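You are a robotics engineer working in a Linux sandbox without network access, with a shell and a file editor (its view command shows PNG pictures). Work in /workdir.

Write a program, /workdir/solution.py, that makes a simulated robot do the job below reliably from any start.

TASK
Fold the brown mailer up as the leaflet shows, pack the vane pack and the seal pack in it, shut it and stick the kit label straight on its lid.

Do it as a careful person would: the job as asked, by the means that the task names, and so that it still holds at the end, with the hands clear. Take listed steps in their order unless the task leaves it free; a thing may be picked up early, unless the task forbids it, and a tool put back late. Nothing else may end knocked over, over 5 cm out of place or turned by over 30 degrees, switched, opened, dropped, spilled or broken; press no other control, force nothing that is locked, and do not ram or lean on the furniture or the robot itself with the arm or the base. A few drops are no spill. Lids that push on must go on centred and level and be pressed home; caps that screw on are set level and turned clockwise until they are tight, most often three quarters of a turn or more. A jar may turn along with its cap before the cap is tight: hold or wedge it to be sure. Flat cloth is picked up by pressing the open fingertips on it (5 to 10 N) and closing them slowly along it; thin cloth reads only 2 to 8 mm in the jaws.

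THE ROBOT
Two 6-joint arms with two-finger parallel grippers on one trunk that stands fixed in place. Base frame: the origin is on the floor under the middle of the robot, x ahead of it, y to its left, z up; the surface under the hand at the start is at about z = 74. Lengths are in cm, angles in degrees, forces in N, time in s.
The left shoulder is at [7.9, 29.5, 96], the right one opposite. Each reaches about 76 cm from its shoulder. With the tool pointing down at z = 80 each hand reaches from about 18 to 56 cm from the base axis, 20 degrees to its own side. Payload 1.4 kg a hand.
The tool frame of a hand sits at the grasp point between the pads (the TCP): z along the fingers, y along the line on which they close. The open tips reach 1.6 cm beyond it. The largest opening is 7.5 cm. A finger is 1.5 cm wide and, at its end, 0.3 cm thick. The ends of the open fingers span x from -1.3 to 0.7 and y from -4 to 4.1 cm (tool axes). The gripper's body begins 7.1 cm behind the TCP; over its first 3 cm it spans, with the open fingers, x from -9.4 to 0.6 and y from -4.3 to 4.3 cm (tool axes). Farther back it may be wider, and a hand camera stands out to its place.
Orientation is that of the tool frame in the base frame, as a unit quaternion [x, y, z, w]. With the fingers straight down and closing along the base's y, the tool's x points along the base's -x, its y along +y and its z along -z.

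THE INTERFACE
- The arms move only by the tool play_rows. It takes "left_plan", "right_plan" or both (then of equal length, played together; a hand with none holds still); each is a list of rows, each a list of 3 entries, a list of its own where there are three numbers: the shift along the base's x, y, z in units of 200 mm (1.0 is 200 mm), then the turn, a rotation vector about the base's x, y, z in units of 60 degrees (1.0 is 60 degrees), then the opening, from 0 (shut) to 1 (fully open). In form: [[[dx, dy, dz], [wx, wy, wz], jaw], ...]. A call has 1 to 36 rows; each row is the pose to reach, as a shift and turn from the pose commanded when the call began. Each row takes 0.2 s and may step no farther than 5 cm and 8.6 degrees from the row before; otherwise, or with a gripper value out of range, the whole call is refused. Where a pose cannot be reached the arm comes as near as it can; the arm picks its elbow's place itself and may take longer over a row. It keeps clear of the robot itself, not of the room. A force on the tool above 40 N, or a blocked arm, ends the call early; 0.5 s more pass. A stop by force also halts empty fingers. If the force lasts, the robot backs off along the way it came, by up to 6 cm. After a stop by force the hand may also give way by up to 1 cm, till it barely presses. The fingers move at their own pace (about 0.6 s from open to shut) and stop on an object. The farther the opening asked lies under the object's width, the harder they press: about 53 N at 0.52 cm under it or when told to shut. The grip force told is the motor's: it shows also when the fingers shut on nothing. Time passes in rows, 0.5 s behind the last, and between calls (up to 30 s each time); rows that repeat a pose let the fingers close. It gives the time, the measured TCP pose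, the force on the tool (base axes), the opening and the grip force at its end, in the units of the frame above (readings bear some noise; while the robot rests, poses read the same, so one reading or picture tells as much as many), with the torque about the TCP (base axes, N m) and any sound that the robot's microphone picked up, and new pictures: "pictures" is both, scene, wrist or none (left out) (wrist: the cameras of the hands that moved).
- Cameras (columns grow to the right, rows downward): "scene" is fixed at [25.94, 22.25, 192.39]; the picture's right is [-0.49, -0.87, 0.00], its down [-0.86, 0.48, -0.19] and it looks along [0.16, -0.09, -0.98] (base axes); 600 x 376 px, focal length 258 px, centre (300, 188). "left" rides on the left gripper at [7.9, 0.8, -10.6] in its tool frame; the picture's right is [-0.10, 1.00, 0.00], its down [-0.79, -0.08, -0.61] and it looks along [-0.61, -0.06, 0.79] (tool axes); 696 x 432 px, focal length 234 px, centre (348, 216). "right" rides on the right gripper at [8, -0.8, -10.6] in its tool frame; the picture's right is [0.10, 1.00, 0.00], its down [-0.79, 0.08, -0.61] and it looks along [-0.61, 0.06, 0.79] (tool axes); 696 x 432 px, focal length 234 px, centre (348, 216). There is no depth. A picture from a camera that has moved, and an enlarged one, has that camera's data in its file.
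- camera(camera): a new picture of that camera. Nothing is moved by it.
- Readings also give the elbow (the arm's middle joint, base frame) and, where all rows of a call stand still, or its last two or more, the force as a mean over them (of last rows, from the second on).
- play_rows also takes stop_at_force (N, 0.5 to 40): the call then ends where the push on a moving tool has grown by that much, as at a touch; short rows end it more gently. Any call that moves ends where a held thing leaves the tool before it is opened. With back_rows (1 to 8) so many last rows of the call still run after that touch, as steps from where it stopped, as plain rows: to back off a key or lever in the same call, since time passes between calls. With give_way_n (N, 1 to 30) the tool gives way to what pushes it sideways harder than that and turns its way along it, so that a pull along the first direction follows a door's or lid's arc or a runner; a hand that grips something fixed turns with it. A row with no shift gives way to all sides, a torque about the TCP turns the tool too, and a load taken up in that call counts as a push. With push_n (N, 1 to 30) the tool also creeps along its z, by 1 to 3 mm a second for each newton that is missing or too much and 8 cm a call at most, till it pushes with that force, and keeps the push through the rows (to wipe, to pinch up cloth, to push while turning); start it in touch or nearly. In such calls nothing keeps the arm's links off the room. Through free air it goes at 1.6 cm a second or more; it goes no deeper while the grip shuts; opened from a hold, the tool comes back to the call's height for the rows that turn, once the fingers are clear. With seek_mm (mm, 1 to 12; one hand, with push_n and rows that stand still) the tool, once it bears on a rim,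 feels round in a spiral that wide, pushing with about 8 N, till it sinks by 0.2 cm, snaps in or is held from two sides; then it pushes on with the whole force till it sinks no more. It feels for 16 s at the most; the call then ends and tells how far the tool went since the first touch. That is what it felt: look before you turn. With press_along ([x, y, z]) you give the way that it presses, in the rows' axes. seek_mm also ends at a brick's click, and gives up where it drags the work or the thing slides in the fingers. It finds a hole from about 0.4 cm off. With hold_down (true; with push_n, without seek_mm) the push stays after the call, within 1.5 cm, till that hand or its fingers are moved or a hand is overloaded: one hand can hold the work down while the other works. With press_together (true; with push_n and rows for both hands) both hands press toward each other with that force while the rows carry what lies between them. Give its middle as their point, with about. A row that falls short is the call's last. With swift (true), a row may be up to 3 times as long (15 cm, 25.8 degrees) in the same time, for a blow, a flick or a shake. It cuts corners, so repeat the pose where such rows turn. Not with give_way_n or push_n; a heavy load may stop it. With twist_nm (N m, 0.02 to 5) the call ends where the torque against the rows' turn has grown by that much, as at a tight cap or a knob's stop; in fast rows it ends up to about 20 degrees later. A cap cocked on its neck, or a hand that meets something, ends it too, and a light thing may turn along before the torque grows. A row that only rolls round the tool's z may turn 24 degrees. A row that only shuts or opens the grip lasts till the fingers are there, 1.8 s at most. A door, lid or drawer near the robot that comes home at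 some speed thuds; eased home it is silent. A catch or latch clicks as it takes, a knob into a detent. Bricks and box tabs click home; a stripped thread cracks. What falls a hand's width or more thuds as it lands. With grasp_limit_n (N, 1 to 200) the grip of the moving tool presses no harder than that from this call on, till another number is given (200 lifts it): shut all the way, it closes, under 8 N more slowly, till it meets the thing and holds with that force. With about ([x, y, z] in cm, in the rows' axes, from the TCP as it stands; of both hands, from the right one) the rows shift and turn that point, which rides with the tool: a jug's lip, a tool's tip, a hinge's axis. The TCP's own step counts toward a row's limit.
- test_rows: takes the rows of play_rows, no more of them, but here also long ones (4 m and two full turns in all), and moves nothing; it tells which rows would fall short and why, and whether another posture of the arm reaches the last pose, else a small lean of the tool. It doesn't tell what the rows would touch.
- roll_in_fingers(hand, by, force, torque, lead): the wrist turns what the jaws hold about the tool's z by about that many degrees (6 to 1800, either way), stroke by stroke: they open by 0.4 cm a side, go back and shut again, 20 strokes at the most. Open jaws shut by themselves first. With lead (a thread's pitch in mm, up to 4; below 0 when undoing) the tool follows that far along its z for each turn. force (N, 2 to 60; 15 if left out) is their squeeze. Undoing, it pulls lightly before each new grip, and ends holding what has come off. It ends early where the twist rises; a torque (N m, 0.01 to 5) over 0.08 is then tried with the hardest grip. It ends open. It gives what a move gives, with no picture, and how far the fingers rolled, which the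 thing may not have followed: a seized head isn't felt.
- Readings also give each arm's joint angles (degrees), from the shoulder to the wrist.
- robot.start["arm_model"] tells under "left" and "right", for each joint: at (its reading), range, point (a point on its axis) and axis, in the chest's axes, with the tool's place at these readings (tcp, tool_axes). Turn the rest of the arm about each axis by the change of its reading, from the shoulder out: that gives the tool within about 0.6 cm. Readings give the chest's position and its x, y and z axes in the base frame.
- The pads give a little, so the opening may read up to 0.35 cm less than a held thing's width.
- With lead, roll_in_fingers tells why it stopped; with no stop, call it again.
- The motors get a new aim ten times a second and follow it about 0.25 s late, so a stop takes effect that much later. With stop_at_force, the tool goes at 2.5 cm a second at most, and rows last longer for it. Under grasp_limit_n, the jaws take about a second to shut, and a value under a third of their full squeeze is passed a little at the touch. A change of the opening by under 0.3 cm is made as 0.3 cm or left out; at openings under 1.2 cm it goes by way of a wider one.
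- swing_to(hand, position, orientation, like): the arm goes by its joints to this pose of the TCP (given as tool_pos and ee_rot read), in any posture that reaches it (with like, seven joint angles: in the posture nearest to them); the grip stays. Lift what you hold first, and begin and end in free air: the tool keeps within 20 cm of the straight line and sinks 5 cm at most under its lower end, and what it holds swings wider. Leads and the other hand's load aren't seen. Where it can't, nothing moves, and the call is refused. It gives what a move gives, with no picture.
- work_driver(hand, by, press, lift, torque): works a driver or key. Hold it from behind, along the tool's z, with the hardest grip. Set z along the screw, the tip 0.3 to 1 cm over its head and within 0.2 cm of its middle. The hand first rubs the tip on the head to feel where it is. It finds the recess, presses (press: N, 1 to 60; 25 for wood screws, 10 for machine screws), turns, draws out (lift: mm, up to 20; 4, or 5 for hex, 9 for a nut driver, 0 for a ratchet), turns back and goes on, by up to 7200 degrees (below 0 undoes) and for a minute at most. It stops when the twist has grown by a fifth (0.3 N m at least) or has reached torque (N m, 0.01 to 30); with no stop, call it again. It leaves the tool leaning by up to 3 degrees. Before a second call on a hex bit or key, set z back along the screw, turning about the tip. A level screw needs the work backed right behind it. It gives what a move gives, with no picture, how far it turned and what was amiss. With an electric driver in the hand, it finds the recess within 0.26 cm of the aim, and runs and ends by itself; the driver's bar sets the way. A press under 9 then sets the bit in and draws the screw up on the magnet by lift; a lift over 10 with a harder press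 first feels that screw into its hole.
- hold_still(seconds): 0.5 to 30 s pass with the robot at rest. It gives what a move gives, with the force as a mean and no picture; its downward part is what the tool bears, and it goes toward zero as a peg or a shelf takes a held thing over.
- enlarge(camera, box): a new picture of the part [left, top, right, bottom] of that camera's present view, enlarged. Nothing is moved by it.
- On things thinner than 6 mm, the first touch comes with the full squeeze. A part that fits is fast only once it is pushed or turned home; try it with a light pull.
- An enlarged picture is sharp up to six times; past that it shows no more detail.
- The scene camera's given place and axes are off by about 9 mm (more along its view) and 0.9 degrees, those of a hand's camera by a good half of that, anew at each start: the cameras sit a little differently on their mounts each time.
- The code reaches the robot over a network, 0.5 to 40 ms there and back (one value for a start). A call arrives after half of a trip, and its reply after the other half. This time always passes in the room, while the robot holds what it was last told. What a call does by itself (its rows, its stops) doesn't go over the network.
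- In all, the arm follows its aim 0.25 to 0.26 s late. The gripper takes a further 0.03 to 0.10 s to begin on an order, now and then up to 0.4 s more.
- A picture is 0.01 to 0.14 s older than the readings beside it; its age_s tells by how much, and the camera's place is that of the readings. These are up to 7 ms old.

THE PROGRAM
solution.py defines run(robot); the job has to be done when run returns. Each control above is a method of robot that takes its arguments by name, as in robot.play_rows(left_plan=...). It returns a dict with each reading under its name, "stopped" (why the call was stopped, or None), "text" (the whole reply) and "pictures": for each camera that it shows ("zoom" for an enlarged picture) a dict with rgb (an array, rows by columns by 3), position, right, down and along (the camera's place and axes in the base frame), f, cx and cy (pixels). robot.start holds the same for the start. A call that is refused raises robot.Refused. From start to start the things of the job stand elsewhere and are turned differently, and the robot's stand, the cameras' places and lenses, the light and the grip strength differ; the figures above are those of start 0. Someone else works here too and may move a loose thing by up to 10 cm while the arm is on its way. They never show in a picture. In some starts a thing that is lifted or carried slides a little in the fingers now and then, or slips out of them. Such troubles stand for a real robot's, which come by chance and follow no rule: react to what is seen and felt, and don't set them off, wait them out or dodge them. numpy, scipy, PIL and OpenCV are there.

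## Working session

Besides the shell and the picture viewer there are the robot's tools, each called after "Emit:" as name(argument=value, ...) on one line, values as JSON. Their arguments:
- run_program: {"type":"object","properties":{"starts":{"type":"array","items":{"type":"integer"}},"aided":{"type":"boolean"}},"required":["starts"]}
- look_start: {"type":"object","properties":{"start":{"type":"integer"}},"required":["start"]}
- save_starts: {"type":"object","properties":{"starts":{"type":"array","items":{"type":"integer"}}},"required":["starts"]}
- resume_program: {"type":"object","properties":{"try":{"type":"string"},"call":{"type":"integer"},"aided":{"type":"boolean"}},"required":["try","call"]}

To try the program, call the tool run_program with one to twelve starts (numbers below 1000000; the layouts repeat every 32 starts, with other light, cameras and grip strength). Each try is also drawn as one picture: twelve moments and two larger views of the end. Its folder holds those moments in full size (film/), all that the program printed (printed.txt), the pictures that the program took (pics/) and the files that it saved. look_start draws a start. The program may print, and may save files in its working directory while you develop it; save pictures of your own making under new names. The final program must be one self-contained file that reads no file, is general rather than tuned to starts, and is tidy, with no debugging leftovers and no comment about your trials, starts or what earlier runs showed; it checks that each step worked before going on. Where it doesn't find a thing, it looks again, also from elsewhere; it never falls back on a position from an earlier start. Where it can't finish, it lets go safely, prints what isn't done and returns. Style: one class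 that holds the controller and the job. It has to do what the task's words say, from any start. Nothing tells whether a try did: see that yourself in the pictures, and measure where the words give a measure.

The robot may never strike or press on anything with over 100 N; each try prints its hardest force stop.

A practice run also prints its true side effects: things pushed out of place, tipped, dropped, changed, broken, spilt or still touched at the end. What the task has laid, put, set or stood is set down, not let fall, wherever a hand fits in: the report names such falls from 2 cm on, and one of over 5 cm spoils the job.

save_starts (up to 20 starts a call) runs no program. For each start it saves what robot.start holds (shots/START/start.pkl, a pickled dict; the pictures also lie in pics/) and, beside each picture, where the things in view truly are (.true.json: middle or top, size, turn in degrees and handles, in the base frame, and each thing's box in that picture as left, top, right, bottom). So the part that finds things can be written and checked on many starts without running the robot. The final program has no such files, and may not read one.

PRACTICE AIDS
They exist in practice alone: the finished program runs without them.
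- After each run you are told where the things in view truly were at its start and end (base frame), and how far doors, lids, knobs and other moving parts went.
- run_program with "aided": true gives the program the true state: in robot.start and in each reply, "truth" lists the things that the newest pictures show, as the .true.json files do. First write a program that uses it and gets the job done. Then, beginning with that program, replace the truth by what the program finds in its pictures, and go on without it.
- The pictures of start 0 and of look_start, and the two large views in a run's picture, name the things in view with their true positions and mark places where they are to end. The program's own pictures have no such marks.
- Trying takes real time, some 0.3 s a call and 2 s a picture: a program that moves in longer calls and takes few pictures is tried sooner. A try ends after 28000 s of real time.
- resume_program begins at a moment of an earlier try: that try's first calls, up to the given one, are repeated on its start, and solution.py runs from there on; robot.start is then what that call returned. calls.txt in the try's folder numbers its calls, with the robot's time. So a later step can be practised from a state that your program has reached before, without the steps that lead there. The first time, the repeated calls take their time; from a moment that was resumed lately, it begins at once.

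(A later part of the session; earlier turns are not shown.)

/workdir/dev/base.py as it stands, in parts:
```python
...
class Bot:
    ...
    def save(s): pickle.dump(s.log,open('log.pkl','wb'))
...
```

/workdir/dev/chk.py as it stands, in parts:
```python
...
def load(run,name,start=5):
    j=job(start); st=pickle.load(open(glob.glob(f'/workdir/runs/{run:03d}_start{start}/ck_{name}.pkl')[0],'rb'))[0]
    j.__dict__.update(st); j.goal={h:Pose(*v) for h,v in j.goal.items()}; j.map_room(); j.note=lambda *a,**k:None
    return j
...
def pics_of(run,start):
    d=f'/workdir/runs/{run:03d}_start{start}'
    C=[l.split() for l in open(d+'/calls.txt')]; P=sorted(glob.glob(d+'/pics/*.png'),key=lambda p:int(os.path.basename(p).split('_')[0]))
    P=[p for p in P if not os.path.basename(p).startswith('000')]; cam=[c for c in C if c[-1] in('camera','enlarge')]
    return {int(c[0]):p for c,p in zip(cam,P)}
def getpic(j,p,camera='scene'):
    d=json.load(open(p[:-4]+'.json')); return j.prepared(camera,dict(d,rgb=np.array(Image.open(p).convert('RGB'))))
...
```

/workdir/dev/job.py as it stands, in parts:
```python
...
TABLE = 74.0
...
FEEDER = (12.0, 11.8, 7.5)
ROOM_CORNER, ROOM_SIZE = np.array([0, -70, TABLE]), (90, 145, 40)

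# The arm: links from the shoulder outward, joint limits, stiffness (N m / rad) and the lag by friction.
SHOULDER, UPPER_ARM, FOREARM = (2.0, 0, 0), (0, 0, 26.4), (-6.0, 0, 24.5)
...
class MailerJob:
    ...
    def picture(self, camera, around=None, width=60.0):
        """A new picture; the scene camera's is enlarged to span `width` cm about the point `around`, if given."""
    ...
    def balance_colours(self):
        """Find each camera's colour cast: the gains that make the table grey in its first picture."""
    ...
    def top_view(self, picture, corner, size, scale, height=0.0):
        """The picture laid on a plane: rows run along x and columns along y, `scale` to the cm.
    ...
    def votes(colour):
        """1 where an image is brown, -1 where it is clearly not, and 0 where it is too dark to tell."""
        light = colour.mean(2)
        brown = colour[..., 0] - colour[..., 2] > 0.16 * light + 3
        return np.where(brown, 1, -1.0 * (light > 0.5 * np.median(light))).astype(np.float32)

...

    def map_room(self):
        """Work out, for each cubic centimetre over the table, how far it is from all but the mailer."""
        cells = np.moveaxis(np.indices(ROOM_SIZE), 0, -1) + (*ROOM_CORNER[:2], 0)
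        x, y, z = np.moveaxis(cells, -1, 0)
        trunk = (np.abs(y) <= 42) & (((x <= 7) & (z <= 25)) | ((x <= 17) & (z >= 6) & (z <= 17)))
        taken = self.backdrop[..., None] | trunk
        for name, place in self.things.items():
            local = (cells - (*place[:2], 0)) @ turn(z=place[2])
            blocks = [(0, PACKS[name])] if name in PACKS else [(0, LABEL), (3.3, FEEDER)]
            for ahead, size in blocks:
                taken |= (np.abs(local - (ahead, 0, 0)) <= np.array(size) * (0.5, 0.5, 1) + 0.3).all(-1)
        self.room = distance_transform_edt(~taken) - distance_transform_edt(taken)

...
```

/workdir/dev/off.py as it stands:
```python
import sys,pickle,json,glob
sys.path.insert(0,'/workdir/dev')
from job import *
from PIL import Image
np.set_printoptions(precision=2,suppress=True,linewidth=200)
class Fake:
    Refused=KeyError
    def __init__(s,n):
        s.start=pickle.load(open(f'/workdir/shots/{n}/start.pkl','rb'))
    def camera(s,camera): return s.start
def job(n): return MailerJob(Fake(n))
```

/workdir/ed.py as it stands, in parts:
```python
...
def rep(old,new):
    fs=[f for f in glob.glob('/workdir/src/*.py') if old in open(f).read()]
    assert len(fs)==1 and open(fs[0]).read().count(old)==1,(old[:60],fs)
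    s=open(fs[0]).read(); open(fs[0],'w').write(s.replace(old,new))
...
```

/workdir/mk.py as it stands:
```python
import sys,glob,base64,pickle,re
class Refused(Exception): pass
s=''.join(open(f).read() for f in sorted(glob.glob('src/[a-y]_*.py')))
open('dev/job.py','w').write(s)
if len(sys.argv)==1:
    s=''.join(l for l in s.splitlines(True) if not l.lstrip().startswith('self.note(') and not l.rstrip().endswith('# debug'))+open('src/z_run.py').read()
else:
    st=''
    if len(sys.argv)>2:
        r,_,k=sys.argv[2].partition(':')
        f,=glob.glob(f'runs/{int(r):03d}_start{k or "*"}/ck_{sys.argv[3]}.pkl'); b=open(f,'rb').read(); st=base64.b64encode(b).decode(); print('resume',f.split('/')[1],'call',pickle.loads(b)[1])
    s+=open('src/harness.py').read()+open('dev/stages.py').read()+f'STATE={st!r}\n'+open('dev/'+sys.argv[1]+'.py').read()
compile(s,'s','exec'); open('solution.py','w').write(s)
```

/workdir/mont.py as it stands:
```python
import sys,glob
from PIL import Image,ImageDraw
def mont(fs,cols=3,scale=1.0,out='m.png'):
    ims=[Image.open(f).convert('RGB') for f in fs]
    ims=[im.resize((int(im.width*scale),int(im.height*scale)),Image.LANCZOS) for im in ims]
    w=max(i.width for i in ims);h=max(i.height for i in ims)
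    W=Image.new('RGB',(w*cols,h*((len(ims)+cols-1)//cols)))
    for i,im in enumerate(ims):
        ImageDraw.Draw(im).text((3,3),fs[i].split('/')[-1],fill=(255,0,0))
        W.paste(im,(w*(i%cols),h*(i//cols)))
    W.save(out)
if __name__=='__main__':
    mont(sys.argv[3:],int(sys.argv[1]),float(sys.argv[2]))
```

View /workdir/m.png

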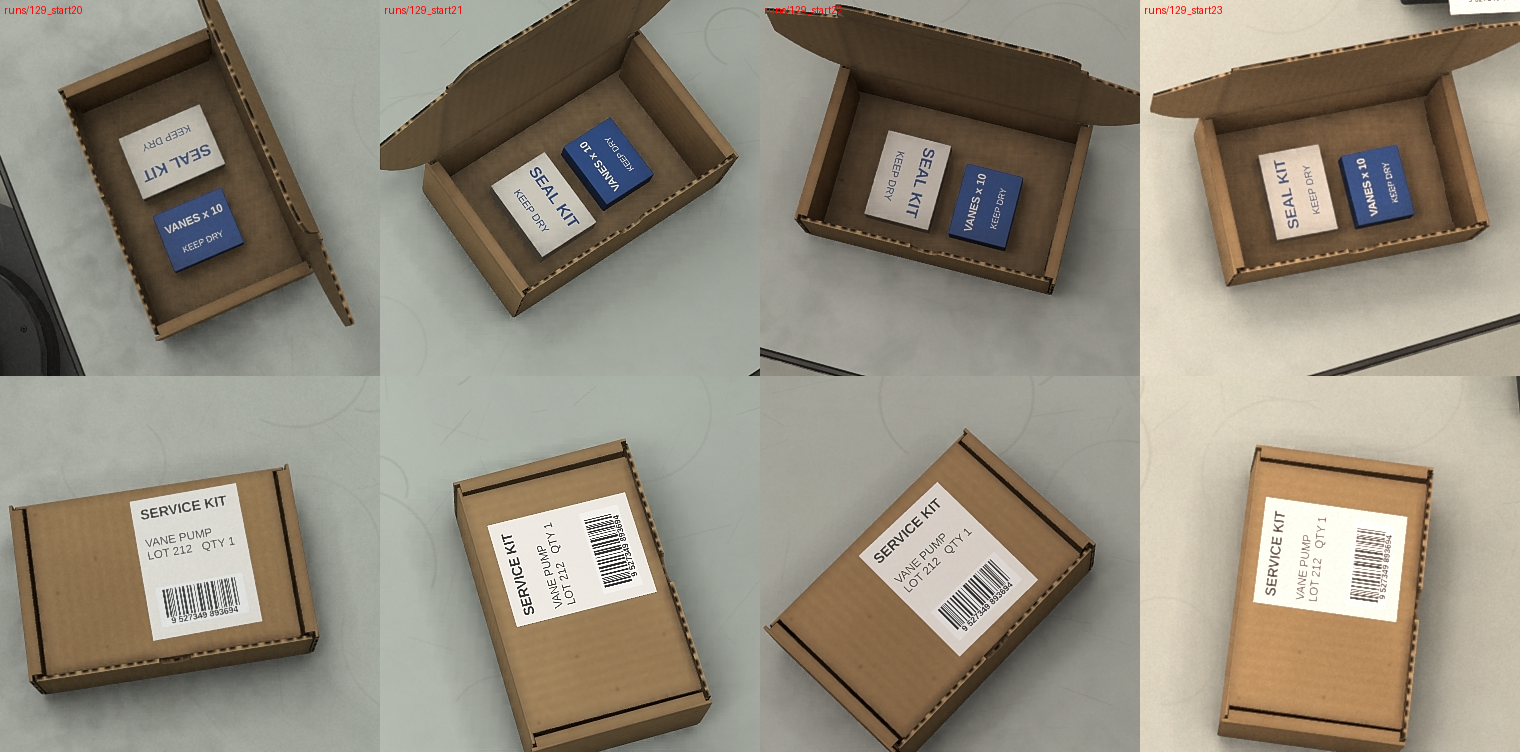

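Emit:
run_program(starts=[24,25,26,27])

```text
start 24: the program ran to its end; ended at 1461 s after 748 calls; force stops 0; side effects: none; picture: runs/130_start24/film.png
truly, at the start (base frame, cm): brown mailer middle [32.7, -3.3, 74.1], turned -83.0 degrees; vane pack middle [33.7, 32.5, 74.9], turned -179.0 degrees; brown mailer inside top [33.1, -3.3, 74.3], turned -83.0 degrees; seal pack middle [48.9, 21.3, 74.8], turned -179.0 degrees; kit label middle [48.5, -24.1, 81.5], turned -108.0 degrees; brown mailer left wall top middle [30.5, 13.2, 74.1], turned to 0.0 degrees (shut 90.0, open 0.0); brown mailer left inner wall middle [30.0, 16.7, 74.1], turned to 0.0 degrees (shut 90.0, open 0.0); brown mailer left outer wall middle [31.0, 9.6, 74.1], turned to 0.0 degrees (shut 90.0, open 0.0); brown mailer left back ear middle [40.3, 10.0, 74.1], turned to 0.0 degrees (shut 90.0, open 0.0); brown mailer left front ear middle [21.9, 7.6, 74.1], turned to -0.0 degrees (shut 90.0, open 0.0); brown mailer front wall middle [23.4, -4.6, 74.1], turned to 0.0 degrees (shut 90.0, open 0.0); brown mailer right front ear middle [25.1, -16.7, 74.1], turned to -0.0 degrees (shut 90.0, open 0.0); brown mailer right outer wall middle [34.4, -16.3, 74.1], turned to 0.0 degrees (shut 90.0, open 0.0); brown mailer left lid wing middle [49.8, 10.1, 74.1], turned to 0.0 degrees (shut 90.0, open 0.0); brown mailer back wall middle [42.0, -2.1, 74.1], turned to -0.0 degrees (shut 90.0, open 0.0); brown mailer right wall top middle [34.8, -19.9, 74.1], turned to 0.0 degrees (shut 90.0, open 0.0)
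truly, at the end (base frame, cm): brown mailer middle [42.9, 8.9, 74.1], turned -12.0 degrees; kit label middle [45.0, 8.8, 80.6], turned -12.0 degrees; label feeder middle [51.6, -25.1, 77.7], turned -108.0 degrees; brown mailer left wall top middle [33.5, 10.8, 80.6], turned to 94.5 degrees (shut 90.0, open 0.0); brown mailer back wall middle [44.1, 14.8, 77.4], turned to 91.1 degrees (shut 90.0, open 0.0); brown mailer left outer wall middle [33.2, 10.9, 77.4], turned to 89.6 degrees (shut 90.0, open 0.0); brown mailer left lid wing middle [34.7, 10.6, 78.0], turned to 98.8 degrees (shut 90.0, open 0.0); brown mailer lid middle [42.9, 8.9, 80.4], turned to 91.1 degrees (shut 90.0, open 0.0)
truly, parts that move: brown mailer left wall top turns from 90 (shut) to 0 (open) degrees: 0 at the start, -0.6 to 120.6 on the way, 94.5 at the end; brown mailer left inner wall turns from 90 (shut) to 0 (open) degrees: 0 at the start, -1 to 108.5 on the way, 84.9 at the end; brown mailer left outer wall turns from 90 (shut) to 0 (open) degrees: 0 at the start, 0 to 90.4 on the way, 89.6 at the end; brown mailer left back ear turns from 90 (shut) to 0 (open) degrees: 0 at the start, -27.5 to 149.2 on the way, 89.6 at the end; brown mailer left front ear turns from 90 (shut) to 0 (open) degrees: -0 at the start, -28.3 to 172 on the way, 89.5 at the end; brown mailer front wall turns from 90 (shut) to 0 (open) degrees: 0 at the start, 0 to 147.2 on the way, 89.3 at the end; brown mailer right front ear turns from 90 (shut) to 0 (open) degrees: -0 at the start, -28.3 to 172 on the way, 89.6 at the end; brown mailer right outer wall turns from 90 (shut) to 0 (open) degrees: 0 at the start, -0.1 to 90.4 on the way, 89.6 at the end

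start 25: the program ran to its end; ended at 1313 s after 664 calls; force stops 0; side effects: none; picture: runs/130_start25/film.png
truly, at the start (base frame, cm): brown mailer middle [38.1, 15.2, 74.1], turned -109.0 degrees; vane pack middle [49.7, 47.6, 74.9], turned -177.0 degrees; brown mailer inside top [38.5, 15.1, 74.3], turned -109.0 degrees; seal pack middle [61.5, 34.8, 74.8], turned -135.0 degrees; kit label middle [61.4, -20.5, 81.5], turned -109.0 degrees; brown mailer left front ear middle [33.4, 29.8, 74.1], turned to -0.0 degrees (shut 90.0, open 0.0); brown mailer left wall top middle [43.6, 31.0, 74.1], turned to 0.0 degrees (shut 90.0, open 0.0); brown mailer left outer wall middle [42.4, 27.6, 74.1], turned to 0.0 degrees (shut 90.0, open 0.0); brown mailer left inner wall middle [44.8, 34.3, 74.1], turned to 0.0 degrees (shut 90.0, open 0.0); brown mailer right inner wall middle [31.5, -3.9, 74.1], turned to 0.0 degrees (shut 90.0, open 0.0); brown mailer right wall top middle [32.7, -0.5, 74.1], turned to 0.0 degrees (shut 90.0, open 0.0); brown mailer right outer wall middle [33.8, 2.9, 74.1], turned to 0.0 degrees (shut 90.0, open 0.0); brown mailer right front ear middle [25.4, 6.7, 74.1], turned to -0.0 degrees (shut 90.0, open 0.0); brown mailer front wall middle [29.3, 18.3, 74.1], turned to 0.0 degrees (shut 90.0, open 0.0); brown mailer left back ear middle [50.9, 23.8, 74.1], turned to 0.0 degrees (shut 90.0, open 0.0); brown mailer right back ear middle [42.9, 0.6, 74.1], turned to 0.0 degrees (shut 90.0, open 0.0)
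truly, at the end (base frame, cm): brown mailer middle [43.1, 9.4, 74.1], turned -14.0 degrees; kit label middle [45.4, 8.9, 80.6], turned -14.0 degrees; brown mailer left wall top middle [33.9, 11.8, 80.6], turned to 94.7 degrees (shut 90.0, open 0.0); brown mailer left outer wall middle [33.6, 11.8, 77.4], turned to 89.6 degrees (shut 90.0, open 0.0); brown mailer left lid wing middle [35.1, 11.5, 78.0], turned to 98.6 degrees (shut 90.0, open 0.0); brown mailer left inner wall middle [34.3, 11.7, 77.4], turned to 84.6 degrees (shut 90.0, open 0.0); brown mailer back wall middle [44.6, 15.3, 77.4], turned to 91.1 degrees (shut 90.0, open 0.0); brown mailer lid middle [43.1, 9.4, 80.4], turned to 91.1 degrees (shut 90.0, open 0.0)
truly, parts that move: brown mailer left front ear turns from 90 (shut) to 0 (open) degrees: -0 at the start, -41.3 to 172 on the way, 89.6 at the end; brown mailer left wall top turns from 90 (shut) to 0 (open) degrees: 0 at the start, 0 to 119.4 on the way, 94.7 at the end; brown mailer left outer wall turns from 90 (shut) to 0 (open) degrees: 0 at the start, -0.2 to 90.4 on the way, 89.6 at the end; brown mailer left inner wall turns from 90 (shut) to 0 (open) degrees: 0 at the start, -1.3 to 97.7 on the way, 84.6 at the end; brown mailer right inner wall turns from 90 (shut) to 0 (open) degrees: 0 at the start, -1.8 to 107.3 on the way, 85.6 at the end; brown mailer right wall top turns from 90 (shut) to 0 (open) degrees: 0 at the start, 0 to 121 on the way, 93.8 at the end; brown mailer right outer wall turns from 90 (shut) to 0 (open) degrees: 0 at the start, 0 to 90.4 on the way, 89.6 at the end; brown mailer right front ear turns from 90 (shut) to 0 (open) degrees: -0 at the start, -41.3 to 172 on the way, 89.5 at the end

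start 26: the program ran to its end; ended at 1386 s after 699 calls; force stops 0; side effects: none; picture: runs/130_start26/film.png
truly, at the start (base frame, cm): brown mailer middle [44.9, 7.0, 74.1], turned -110.0 degrees; vane pack middle [50.6, 34.2, 74.9], turned 107.0 degrees; brown mailer inside top [45.3, 6.9, 74.3], turned -110.0 degrees; seal pack middle [40.3, 34.5, 74.8], turned -134.0 degrees; kit label middle [43.5, -29.5, 81.5], turned -73.0 degrees; brown mailer right front ear middle [32.1, -1.4, 74.1], turned to -0.0 degrees (shut 90.0, open 0.0); brown mailer right wall top middle [39.3, -8.7, 74.1], turned to 0.0 degrees (shut 90.0, open 0.0); brown mailer right inner wall middle [38.1, -12.0, 74.1], turned to 0.0 degrees (shut 90.0, open 0.0); brown mailer right outer wall middle [40.5, -5.3, 74.1], turned to 0.0 degrees (shut 90.0, open 0.0); brown mailer left front ear middle [40.3, 21.7, 74.1], turned to -0.0 degrees (shut 90.0, open 0.0); brown mailer front wall middle [36.1, 10.2, 74.1], turned to 0.0 degrees (shut 90.0, open 0.0); brown mailer right back ear middle [49.6, -7.7, 74.1], turned to 0.0 degrees (shut 90.0, open 0.0); brown mailer left outer wall middle [49.4, 19.3, 74.1], turned to 0.0 degrees (shut 90.0, open 0.0); brown mailer left wall top middle [50.6, 22.7, 74.1], turned to 0.0 degrees (shut 90.0, open 0.0); brown mailer left inner wall middle [51.8, 26.0, 74.1], turned to 0.0 degrees (shut 90.0, open 0.0); label feeder middle [46.6, -28.5, 77.7], turned -73.0 degrees
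truly, at the end (base frame, cm): brown mailer middle [42.9, 9.2, 74.1], turned -37.0 degrees; kit label middle [44.5, 8.4, 80.6], turned -37.0 degrees; label feeder middle [46.6, -28.5, 77.7], turned -73.0 degrees; brown mailer left wall top middle [35.3, 15.0, 80.6], turned to 94.2 degrees (shut 90.0, open 0.0); brown mailer left outer wall middle [35.1, 15.2, 77.4], turned to 89.6 degrees (shut 90.0, open 0.0); brown mailer left inner wall middle [35.6, 14.7, 77.4], turned to 85.2 degrees (shut 90.0, open 0.0); brown mailer left lid wing middle [36.3, 14.3, 78.0], turned to 99.0 degrees (shut 90.0, open 0.0); brown mailer back wall middle [46.6, 14.1, 77.4], turned to 91.2 degrees (shut 90.0, open 0.0); brown mailer lid middle [42.9, 9.2, 80.4], turned to 91.0 degrees (shut 90.0, open 0.0); brown mailer tuck flap middle [39.4, 4.5, 77.3], turned to 88.6 degrees (shut 90.0, open 0.0); brown mailer front wall middle [39.2, 4.3, 77.4], turned to 89.2 degrees (shut 90.0, open 0.0)
truly, parts that move: brown mailer right front ear turns from 90 (shut) to 0 (open) degrees: -0 at the start, -38.8 to 172 on the way, 89.5 at the end; brown mailer right wall top turns from 90 (shut) to 0 (open) degrees: 0 at the start, 0 to 123.5 on the way, 94.2 at the end; brown mailer right inner wall turns from 90 (shut) to 0 (open) degrees: 0 at the start, -1.7 to 109.5 on the way, 85.1 at the end; brown mailer right outer wall turns from 90 (shut) to 0 (open) degrees: 0 at the start, 0 to 90.4 on the way, 89.6 at the end; brown mailer left front ear turns from 90 (shut) to 0 (open) degrees: -0 at the start, -38.8 to 172 on the way, 89.5 at the end; brown mailer front wall turns from 90 (shut) to 0 (open) degrees: 0 at the start, 0 to 149.5 on the way, 89.2 at the end; brown mailer right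 back ear turns from 90 (shut) to 0 (open) degrees: 0 at the start, -46.6 to 156 on the way, 89.6 at the end; brown mailer left outer wall turns from 90 (shut) to 0 (open) degrees: 0 at the start, -0.2 to 90.4 on the way, 89.6 at the end

start 27: the program ran to its end; ended at 202 s after 168 calls; force stops 0; side effects: sk seals on the floor; sk seals was dropped, not set down; seal pack was let fall 73 cm into its place; picture: runs/130_start27/film.png
truly, at the start (base frame, cm): brown mailer middle [48.8, 3.0, 74.1], turned 87.0 degrees; vane pack middle [47.2, 30.1, 74.9], turned 164.0 degrees; brown mailer inside top [48.4, 3.0, 74.3], turned 87.0 degrees; seal pack middle [50.9, 46.5, 74.8], turned 0.0 degrees; kit label middle [63.7, -26.5, 81.5], turned -65.0 degrees; brown mailer left lid wing middle [29.6, -7.2, 74.1], turned to 0.0 degrees (shut 90.0, open 0.0); brown mailer lid middle [30.2, 3.9, 74.1], turned to -0.0 degrees (shut 90.0, open 0.0); brown mailer tuck flap middle [21.3, 4.4, 74.1], turned to -0.0 degrees (shut 90.0, open 0.0); brown mailer right lid wing middle [30.7, 15.0, 74.1], turned to 0.0 degrees (shut 90.0, open 0.0); brown mailer left back ear middle [39.0, -8.8, 74.1], turned to 0.0 degrees (shut 90.0, open 0.0); brown mailer back wall middle [39.4, 3.5, 74.1], turned to -0.0 degrees (shut 90.0, open 0.0); brown mailer right back ear middle [40.2, 15.7, 74.1], turned to 0.0 degrees (shut 90.0, open 0.0); brown mailer left outer wall middle [48.2, -10.1, 74.1], turned to 0.0 degrees (shut 90.0, open 0.0); brown mailer left wall top middle [48.0, -13.7, 74.1], turned to 0.0 degrees (shut 90.0, open 0.0); brown mailer right outer wall middle [49.5, 16.1, 74.1], turned to 0.0 degrees (shut 90.0, open 0.0); brown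 mailer right wall top middle [49.7, 19.6, 74.1], turned to 0.0 degrees (shut 90.0, open 0.0)
truly, at the end (base frame, cm): brown mailer middle [48.8, 3.0, 74.1], turned 87.0 degrees; vane pack middle [47.2, 30.1, 74.9], turned 164.0 degrees; brown mailer inside top [48.4, 3.0, 74.3], turned 87.0 degrees; seal pack middle [25.8, 53.7, 0.8], turned -5.0 degrees; kit label middle [63.7, -26.5, 81.5], turned -65.0 degrees; brown mailer right lid wing middle [30.7, 15.0, 74.1], turned to 0.0 degrees (shut 90.0, open 0.0); brown mailer right inner wall middle [49.8, 23.2, 74.1], turned to 0.0 degrees (shut 90.0, open 0.0); brown mailer right back ear middle [40.2, 15.7, 74.1], turned to 0.0 degrees (shut 90.0, open 0.0); brown mailer right wall top middle [49.7, 19.6, 74.1], turned to 0.0 degrees (shut 90.0, open 0.0); brown mailer left inner wall middle [47.8, -17.2, 74.1], turned to 0.0 degrees (shut 90.0, open 0.0); brown mailer right outer wall middle [49.5, 16.1, 74.1], turned to 0.0 degrees (shut 90.0, open 0.0); brown mailer left wall top middle [48.0, -13.7, 74.1], turned to 0.0 degrees (shut 90.0, open 0.0); brown mailer left lid wing middle [29.6, -7.2, 74.1], turned to 0.0 degrees (shut 90.0, open 0.0); brown mailer left back ear middle [39.0, -8.8, 74.1], turned to 0.0 degrees (shut 90.0, open 0.0); brown mailer left outer wall middle [48.2, -10.1, 74.1], turned to 0.0 degrees (shut 90.0, open 0.0)
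truly, parts that move: brown mailer left lid wing turns from 90 (shut) to 0 (open) degrees: 0 at the start, 0 to 0 on the way, 0 at the end; brown mailer lid turns from 90 (shut) to 0 (open) degrees: -0 at the start, -0 to -0 on the way, -0 at the end; brown mailer tuck flap turns from 90 (shut) to 0 (open) degrees: -0 at the start, -0 to -0 on the way, -0 at the end; brown mailer right lid wing turns from 90 (shut) to 0 (open) degrees: 0 at the start, 0 to 0 on the way, 0 at the end; brown mailer left back ear turns from 90 (shut) to 0 (open) degrees: 0 at the start, 0 to 0 on the way, 0 at the end; brown mailer back wall turns from 90 (shut) to 0 (open) degrees: -0 at the start, -0 to -0 on the way, -0 at the end; brown mailer right back ear turns from 90 (shut) to 0 (open) degrees: 0 at the start, 0 to 0 on the way, 0 at the end; brown mailer left outer wall turns from 90 (shut) to 0 (open) degrees: 0 at the start, 0 to 0 on the way, 0 at the end
Trouble with putting the seal pack aside: the seal pack is not to be seen.
Trouble with putting the seal pack aside: the seal pack is not to be seen.
Trouble with putting the seal pack aside: the seal pack is not to be seen.
Trouble with putting the seal pack aside: the seal pack is not to be seen.
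Not done: putting the seal pack aside, and all after it (it has not worked in several tries).
```

View /workdir/runs/130_start27/film.png

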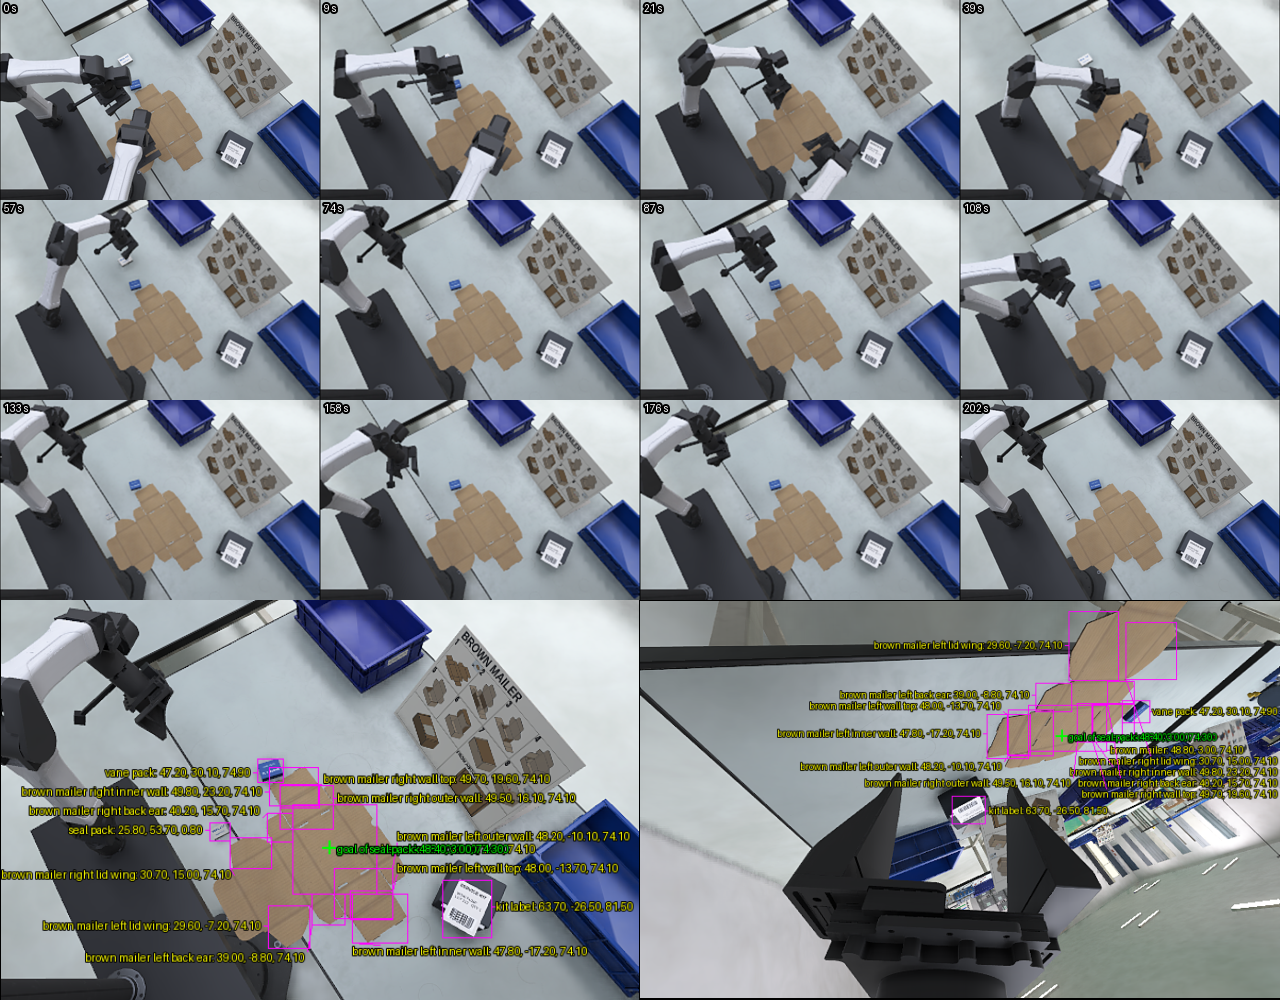

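```bash
cd /workdir; python - <<'E'
import sys; sys.path.insert(0,'dev')
from chk import *
P=pics_of(130,27)
for l in open('runs/130_start27/calls.txt').readlines()[36:75]:
    n=int(l.split()[0]); print(l.strip(),P.get(n,'').split('/')[-1],end=' | ')
E
```

```text
37 47.9 s enlarge 044_zoom.png | 38 48.7 s enlarge 045_zoom.png | 39 49.5 s enlarge 046_zoom.png | 40 51.4 s play_rows  | 41 51.5 s camera 048_scene.png | 42 54.6 s play_rows  | 43 55.6 s hold_still  | 44 56.5 s play_rows  | 45 57.6 s hold_still  | 46 57.6 s camera 054_left.png | 47 59.4 s play_rows  | 48 60.7 s play_rows  | 49 62.4 s play_rows  | 50 63.4 s play_rows  | 51 65.7 s play_rows  | 52 66.7 s play_rows  | 53 68.0 s play_rows  | 54 69.3 s play_rows  | 55 70.6 s play_rows  | 56 71.7 s hold_still  | 57 71.7 s camera 067_left.png | 58 74.0 s play_rows  | 59 74.1 s enlarge 070_zoom.png | 60 77.0 s play_rows  | 61 77.0 s enlarge 072_zoom.png | 62 78.1 s hold_still  | 63 78.1 s camera 074_left.png | 64 81.7 s play_rows  | 65 81.7 s enlarge 077_zoom.png | 66 82.8 s hold_still  | 67 82.8 s camera 079_left.png | 68 86.1 s play_rows  | 69 86.2 s enlarge 081_zoom.png | 70 87.2 s hold_still  | 71 87.2 s camera 084_left.png | 72 91.5 s play_rows  | 73 91.5 s enlarge 086_zoom.png | 74 92.6 s hold_still  | 75 92.6 s camera 089_left.png | 
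```

```bash
cd /workdir; cat > /tmp/t5.py <<'E'
import sys; sys.path.insert(0,'/workdir/dev')
from chk import *
from PIL import ImageDraw
j=job(0); ims=[]
L=[(s,f'/workdir/shots/{s}/pics/000_scene.png') for s in range(20)]+[(s,glob.glob(f'/workdir/runs/1[23][09]_start{s}/pics/000_scene.png')[0]) for s in range(20,28)]
for s,p in L:
    pic=getpic(j,p); v=j.top_view(pic,(5,-65),(70,140),1.6).astype(np.uint8)[::-1,::-1].copy()
    for x in (20,30): v[int((75-x)*1.6),::4]=(255,0,0)
    v[::4,int((75-54)*1.6)]=(255,0,0)
    im=Image.fromarray(v); ImageDraw.Draw(im).text((2,2),str(s),fill='red'); ims.append(im)
w,h=ims[0].size; m=Image.new('RGB',(6*(w+3),5*(h+3)))
for i,im in enumerate(ims): m.paste(im,((w+3)*(i%6),(h+3)*(i//6)))
m.save('m.png')
E
python /tmp/t5.py
```

```text
(no output)
```

View /workdir/m.png

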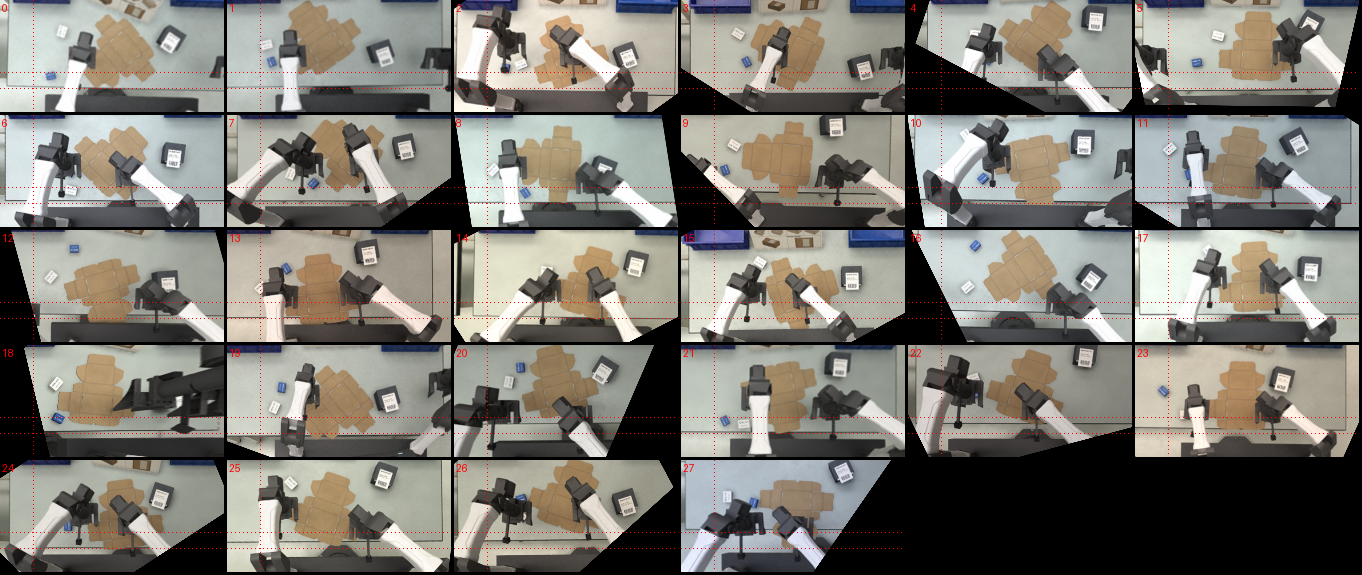

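```bash
cd /workdir; cat > /tmp/t5.py <<'E'
import sys; sys.path.insert(0,'/workdir/dev')
from chk import *
from PIL import ImageDraw
j=job(0); ims=[]
def path(s):
    p=f'/workdir/shots/{s}/pics/000_scene.png'
    return p if os.path.exists(p) else sorted(glob.glob(f'/workdir/runs/*_start{s}/pics/000_scene.png'))[-1]
for s in map(int,sys.argv[1:]):
    pic=getpic(j,path(s)); k=2.8; v=j.top_view(pic,(5,-80),(60,165),k).astype(np.uint8)[::-1,::-1].copy()
    for x in (20,30): v[int((65-x)*k),::8]=(255,0,0)
    for y in (54,-54): v[::8,int((85-y)*k)]=(255,0,0)
    im=Image.fromarray(v); ImageDraw.Draw(im).text((2,2),str(s),fill='red'); ims.append(im)
w,h=ims[0].size; m=Image.new('RGB',(3*(w+3),-(-len(ims)//3)*(h+3)))
for i,im in enumerate(ims): m.paste(im,((w+3)*(i%3),(h+3)*(i//3)))
m.save('m.png')
E
python /tmp/t5.py 27 9 10 73 74 106 105 137 138 6 70 102 2 14 21
```

```text
(no output)
```

View /workdir/m.png

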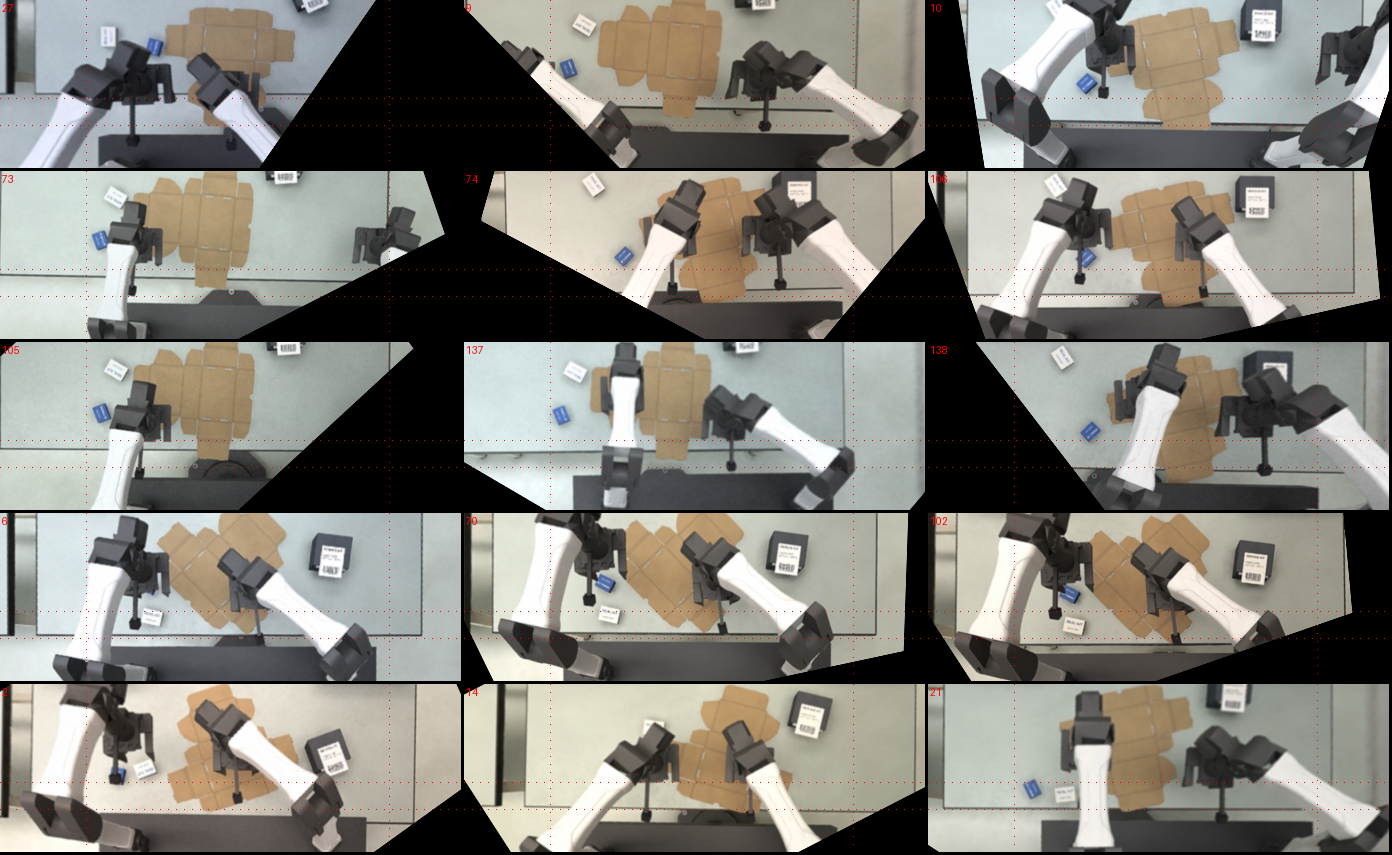

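```bash
cd /workdir; python - <<'E'
import json,glob,collections
D=collections.defaultdict(list)
for d in glob.glob('shots/*'):
    s=int(d.split('/')[-1]); J=json.load(open(d+'/pics/000_scene.true.json')); T={t['name']:t for t in (J if isinstance(J,list) else J['things'])}
    b=T['brown mailer']; D[s%32].append((s,*b['centre'][:2],b['yaw']))
for k in sorted(D)[:12]: print(k,sorted(D[k]))
E
python mont.py 3 0.75 shots/138/pics/000_scene.png shots/137/pics/000_scene.png runs/130_start27/pics/048_scene.png runs/130_start27/pics/074_left.png $(ls runs/130_start26/pics/*_left.png | sed -n 14p) $(ls runs/130_start26/pics/*_right.png | sed -n 10p)
```

```text
0 [(0, 45.8, -3.8, 41.0), (64, 45.8, -3.8, 41.0), (96, 45.8, -3.8, 41.0), (128, 45.8, -3.8, 41.0), (160, 45.8, -3.8, 41.0)]
1 [(1, 45.1, 13.5, -56.0), (65, 45.1, 13.5, -56.0), (97, 45.1, 13.5, -56.0), (129, 45.1, 13.5, -56.0), (161, 45.1, 13.5, -56.0)]
2 [(2, 34.1, 1.3, -71.0), (66, 34.1, 1.3, -71.0), (98, 34.1, 1.3, -71.0), (130, 34.1, 1.3, -71.0), (162, 34.1, 1.3, -71.0)]
3 [(3, 41.6, 1.1, -24.0), (67, 41.6, 1.1, -24.0), (99, 41.6, 1.1, -24.0), (131, 41.6, 1.1, -24.0), (163, 41.6, 1.1, -24.0)]
4 [(4, 45.4, -2.4, -125.0), (68, 45.4, -2.4, -125.0), (100, 45.4, -2.4, -125.0), (132, 45.4, -2.4, -125.0), (164, 45.4, -2.4, -125.0)]
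5 [(5, 38.9, -1.4, -93.0), (69, 38.9, -1.3, -93.0), (101, 38.9, -1.4, -93.0), (133, 38.9, -1.3, -93.0), (165, 38.9, -1.4, -93.0)]
6 [(6, 40.9, 10.3, -135.0), (70, 40.8, 10.3, -135.0), (102, 40.9, 10.3, -135.0), (134, 40.9, 10.3, -135.0), (166, 40.9, 10.3, -135.0)]
7 [(7, 47.1, -5.3, -39.0), (71, 47.1, -5.3, -39.0), (103, 47.1, -5.3, -39.0), (135, 47.1, -5.3, -39.0), (167, 47.1, -5.3, -39.0)]
8 [(8, 43.8, 7.1, -4.0), (72, 43.8, 7.1, -4.0), (104, 43.8, 7.1, -4.0), (136, 43.8, 7.1, -4.0), (168, 43.8, 7.1, -4.0)]
9 [(9, 45.4, 6.8, -4.0), (73, 45.4, 6.8, -4.0), (105, 45.4, 6.8, -4.0), (137, 45.4, 6.8, -4.0), (169, 45.4, 6.8, -4.0)]
10 [(10, 46.4, -2.4, 102.0), (74, 46.4, -2.4, 102.0), (106, 46.4, -2.4, 102.0), (138, 46.4, -2.4, 102.0), (170, 46.4, -2.4, 102.0)]
11 [(11, 36.5, 9.1, -98.0), (75, 36.5, 9.1, -98.0), (107, 36.5, 9.1, -98.0), (139, 36.5, 9.1, -98.0), (171, 36.5, 9.1, -98.0)]
```

View /workdir/m.png

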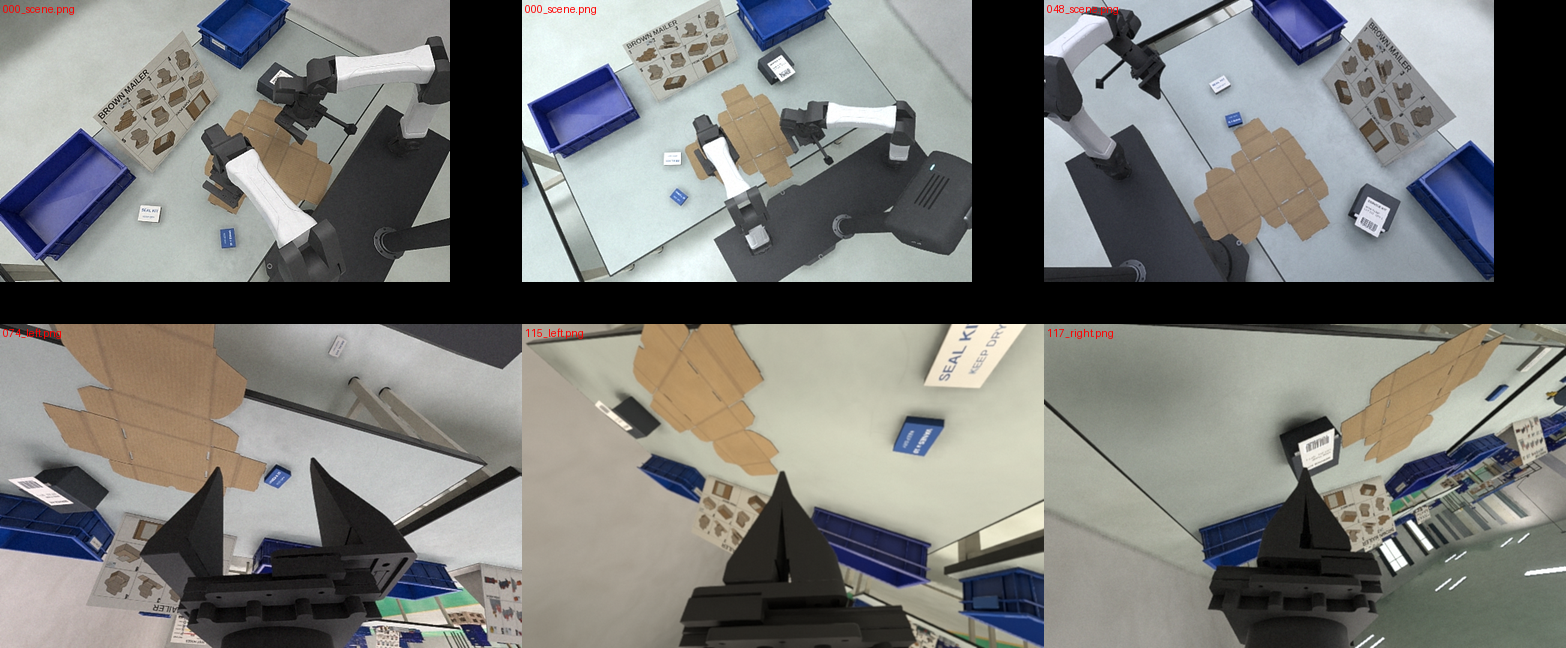

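```bash
cd /workdir; cat > /tmp/e.py <<'E'
from ed import *
rep('''    def map_room(self):''','''    def brink_lengths(self, picture):
        """For each x of BRINK_XS, over how many cm the picture shows a straight dark line there with table beyond."""
        view = self.top_view(picture, (BRINK_XS[0], -66), (len(BRINK_XS) / 4 + 2, 132), 4)
        light, card = view.mean(2), cv2.dilate(np.uint8(self.votes(view) > 0), np.ones((9, 9), np.uint8))
        beyond = np.minimum(light[4:-4], light[8:])
        line = (light[:-8] < 0.92 * beyond) & (light[:-8] > 0) & (beyond > 0.5 * np.percentile(light, 90))
        line = cv2.dilate(np.uint8(line & (card[:-8] == 0)), np.ones((2, 3), np.uint8))
        return cv2.morphologyEx(line, cv2.MORPH_OPEN, np.ones((1, 49), np.uint8)).sum(1) / 4

    def map_room(self):''')
rep('''ROOM_CORNER, ROOM_SIZE = np.array([0, -70, TABLE]), (90, 145, 40)
''','''ROOM_CORNER, ROOM_SIZE = np.array([0, -70, TABLE]), (90, 145, 40)
BRINK_XS = np.arange(12, 40, 0.25)
''')
E
PYTHONPATH=. python /tmp/e.py; python mk.py x22; cat > /tmp/t6.py <<'E'
import sys; sys.path.insert(0,'/workdir/dev')
from chk import *
def peaks(L):
    ok=L>11; out=[]
    for i in range(len(L)):
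        if ok[i] and (i+1==len(L) or not ok[i+1]):
            k=i
            while k>0 and ok[k-1]: k-=1
            out.append(f'{BRINK_XS[k]:.0f}-{BRINK_XS[i]:.1f}:{L[k:i+1].max():.0f}')
    return ' '.join(out[::-1])
if __name__=='__main__':
  for lay in range(20):
    row=[]
    for s in range(lay,200,32):
        if not os.path.exists(f'/workdir/shots/{s}'): continue
        j=job(s); j.wait=lambda t:0; j.balance_colours(); row.append(f'[{s}] '+peaks(j.brink_lengths(j.picture('scene'))))
    print(' '.join(row))
E
python /tmp/t6.py; ls -d runs/1[12]*/ | tr '\n' ' '
```

```text
[0] 20-21.2:32 18-19.8:72 13-14.8:42 [64] 20-22.0:84 16-18.0:53 [96] 19-20.8:96 16-17.0:54 [128] 18-21.2:58 [160] 21-23.2:41 16-18.0:56
[1] 20-22.2:102 16-17.0:36 [65] 19-21.0:108 14-16.0:66 [97] 20-23.0:58 15-17.5:30 [129] 20-21.5:46 17-18.0:34 [161] 20-22.5:106 16-17.8:68
[2] 17-19.0:70 15-15.8:18 [66] 15-16.5:78 [98] 18-18.0:12 17-17.5:15 14-16.5:97 [130] 18-18.0:12 14-16.8:82 [162] 16-18.2:67
[3] 16-17.2:74 [67] 17-18.2:69 [99] 22-22.5:12 15-18.0:88 [131] 16-17.2:73 [163] 17-19.2:93
[4] 20-20.8:73 15-15.8:15 [68] 21-23.2:47 17-18.5:51 [100] 19-20.0:86 14-15.5:54 [132] 21-23.0:86 16-17.8:54 [164] 19-20.2:53 14-14.8:22
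[5] 18-19.5:105 14-16.0:83 [69] 21-21.8:68 16-17.8:53 [101] 20-21.8:68 16-17.5:41 [133] 20-22.2:70 15-17.2:49 [165] 20-22.2:78 18-18.8:58
[6] 21-21.8:94 16-17.5:58 12-12.5:13 [70] 21-22.5:88 18-19.2:60 [102] 17-18.5:74 14-15.0:49 [134] 18-20.8:48 13-15.8:44 [166] 18-20.2:63 15-16.2:52
[7] 20-21.8:77 17-18.0:54 [71] 22-23.2:122 16-18.0:24 [103] 20-21.5:107 16-17.2:48 [135] 19-20.5:77 14-16.0:52 [167] 19-20.2:86 15-16.0:54
[8] 20-20.8:92 14-15.5:21 [72] 20-21.5:62 16-17.2:61 [104] 19-20.5:95 14-15.2:22 [136] 21-22.5:16 18-19.2:52 13-15.0:42 [168] 20-21.2:85 16-17.0:42 12-12.5:14
[9] 25-27.2:54 19-20.0:14 16-18.0:60 [73] 25-28.0:52 16-18.0:44 [105] 26-27.2:66 16-16.8:16 [137] 25-27.5:78 17-19.8:48 [169] 26-27.0:84 22-23.8:21 17-18.0:60
[10] 20-22.0:72 17-19.0:54 [74] 22-23.2:21 17-18.8:41 [106] 20-21.8:76 15-16.5:33 [138] 18-20.2:41 13-14.5:43 [170] 17-19.2:90 14-15.5:69
[11] 24-24.5:14 19-20.8:85 15-16.0:30 [75] 17-19.0:88 14-15.2:63 [107] 21-22.2:110 17-18.5:68 [139] 19-20.8:102 16-17.2:71 [171] 20-22.2:86 15-17.0:57
[12] 21-22.8:52 16-17.5:55 [76] 19-21.0:33 14-14.8:20 [108] 20-22.5:50 15-17.0:54 [140] 19-20.5:55 13-15.0:50 [172] 19-21.5:37 15-16.2:16
[13] 20-20.8:37 15-16.0:26 [77] 22-23.0:36 18-18.2:14 [109] 21-22.5:50 16-17.5:22 [141] 39-39.8:13 20-21.0:13 15-16.2:22 [173] 18-19.5:57 14-15.0:22
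[14] 19-21.5:49 15-16.0:16 [78] 18-20.2:80 13-15.2:51 [110] 18-20.0:52 16-17.0:30 [142] 18-19.0:78 14-15.2:64
[15] 14-14.0:12 12-13.0:45 [79] 16-18.0:60 [111] 13-15.8:64 [143] 16-18.5:57
[16] 22-24.8:60 12-14.5:37 [80] 26-27.5:111 21-21.8:16 16-17.8:42 [112] 26-27.8:104 17-18.5:76 [144] 24-26.8:64 15-16.0:17
[17] 21-22.8:105 16-17.8:46 [81] 19-20.5:73 14-15.8:42 [113] 18-19.2:110 13-14.2:99 [145] 20-22.0:61
[18] 20-22.0:95 16-17.2:104 [50] 19-21.0:71 15-16.5:55 [82] 20-21.5:92 16-17.0:49 [114] 22-22.5:58 17-18.2:45 [146] 18-20.0:82 14-15.2:27 [178] 17-18.8:105 13-14.0:77
[19] 17-19.0:76 15-15.5:35 [83] 18-18.8:90 12-13.8:66 [115] 19-20.5:78 14-16.2:60 [147] 19-20.0:80 14-15.2:71
runs/110_start13/ runs/111_start12/ runs/112_start1/ runs/112_start2/ runs/112_start3/ runs/112_start9/ runs/113_start3/ runs/114_start10/ runs/114_start11/ runs/114_start6/ runs/114_start7/ runs/115_start10/ runs/116_start10/ runs/117_start14/ runs/117_start15/ runs/117_start42/ runs/117_start5/ runs/118_start42/ runs/119_start42/ runs/120_start42/ runs/121_start42/ runs/122_start34/ runs/122_start35/ runs/122_start42/ runs/122_start47/ runs/123_start16/ runs/123_start17/ runs/123_start18/ runs/123_start19/ runs/128_start138/ runs/128_start142/ runs/128_start145/ runs/128_start79/ runs/129_start20/ runs/129_start21/ runs/129_start22/ runs/129_start23/ 
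```

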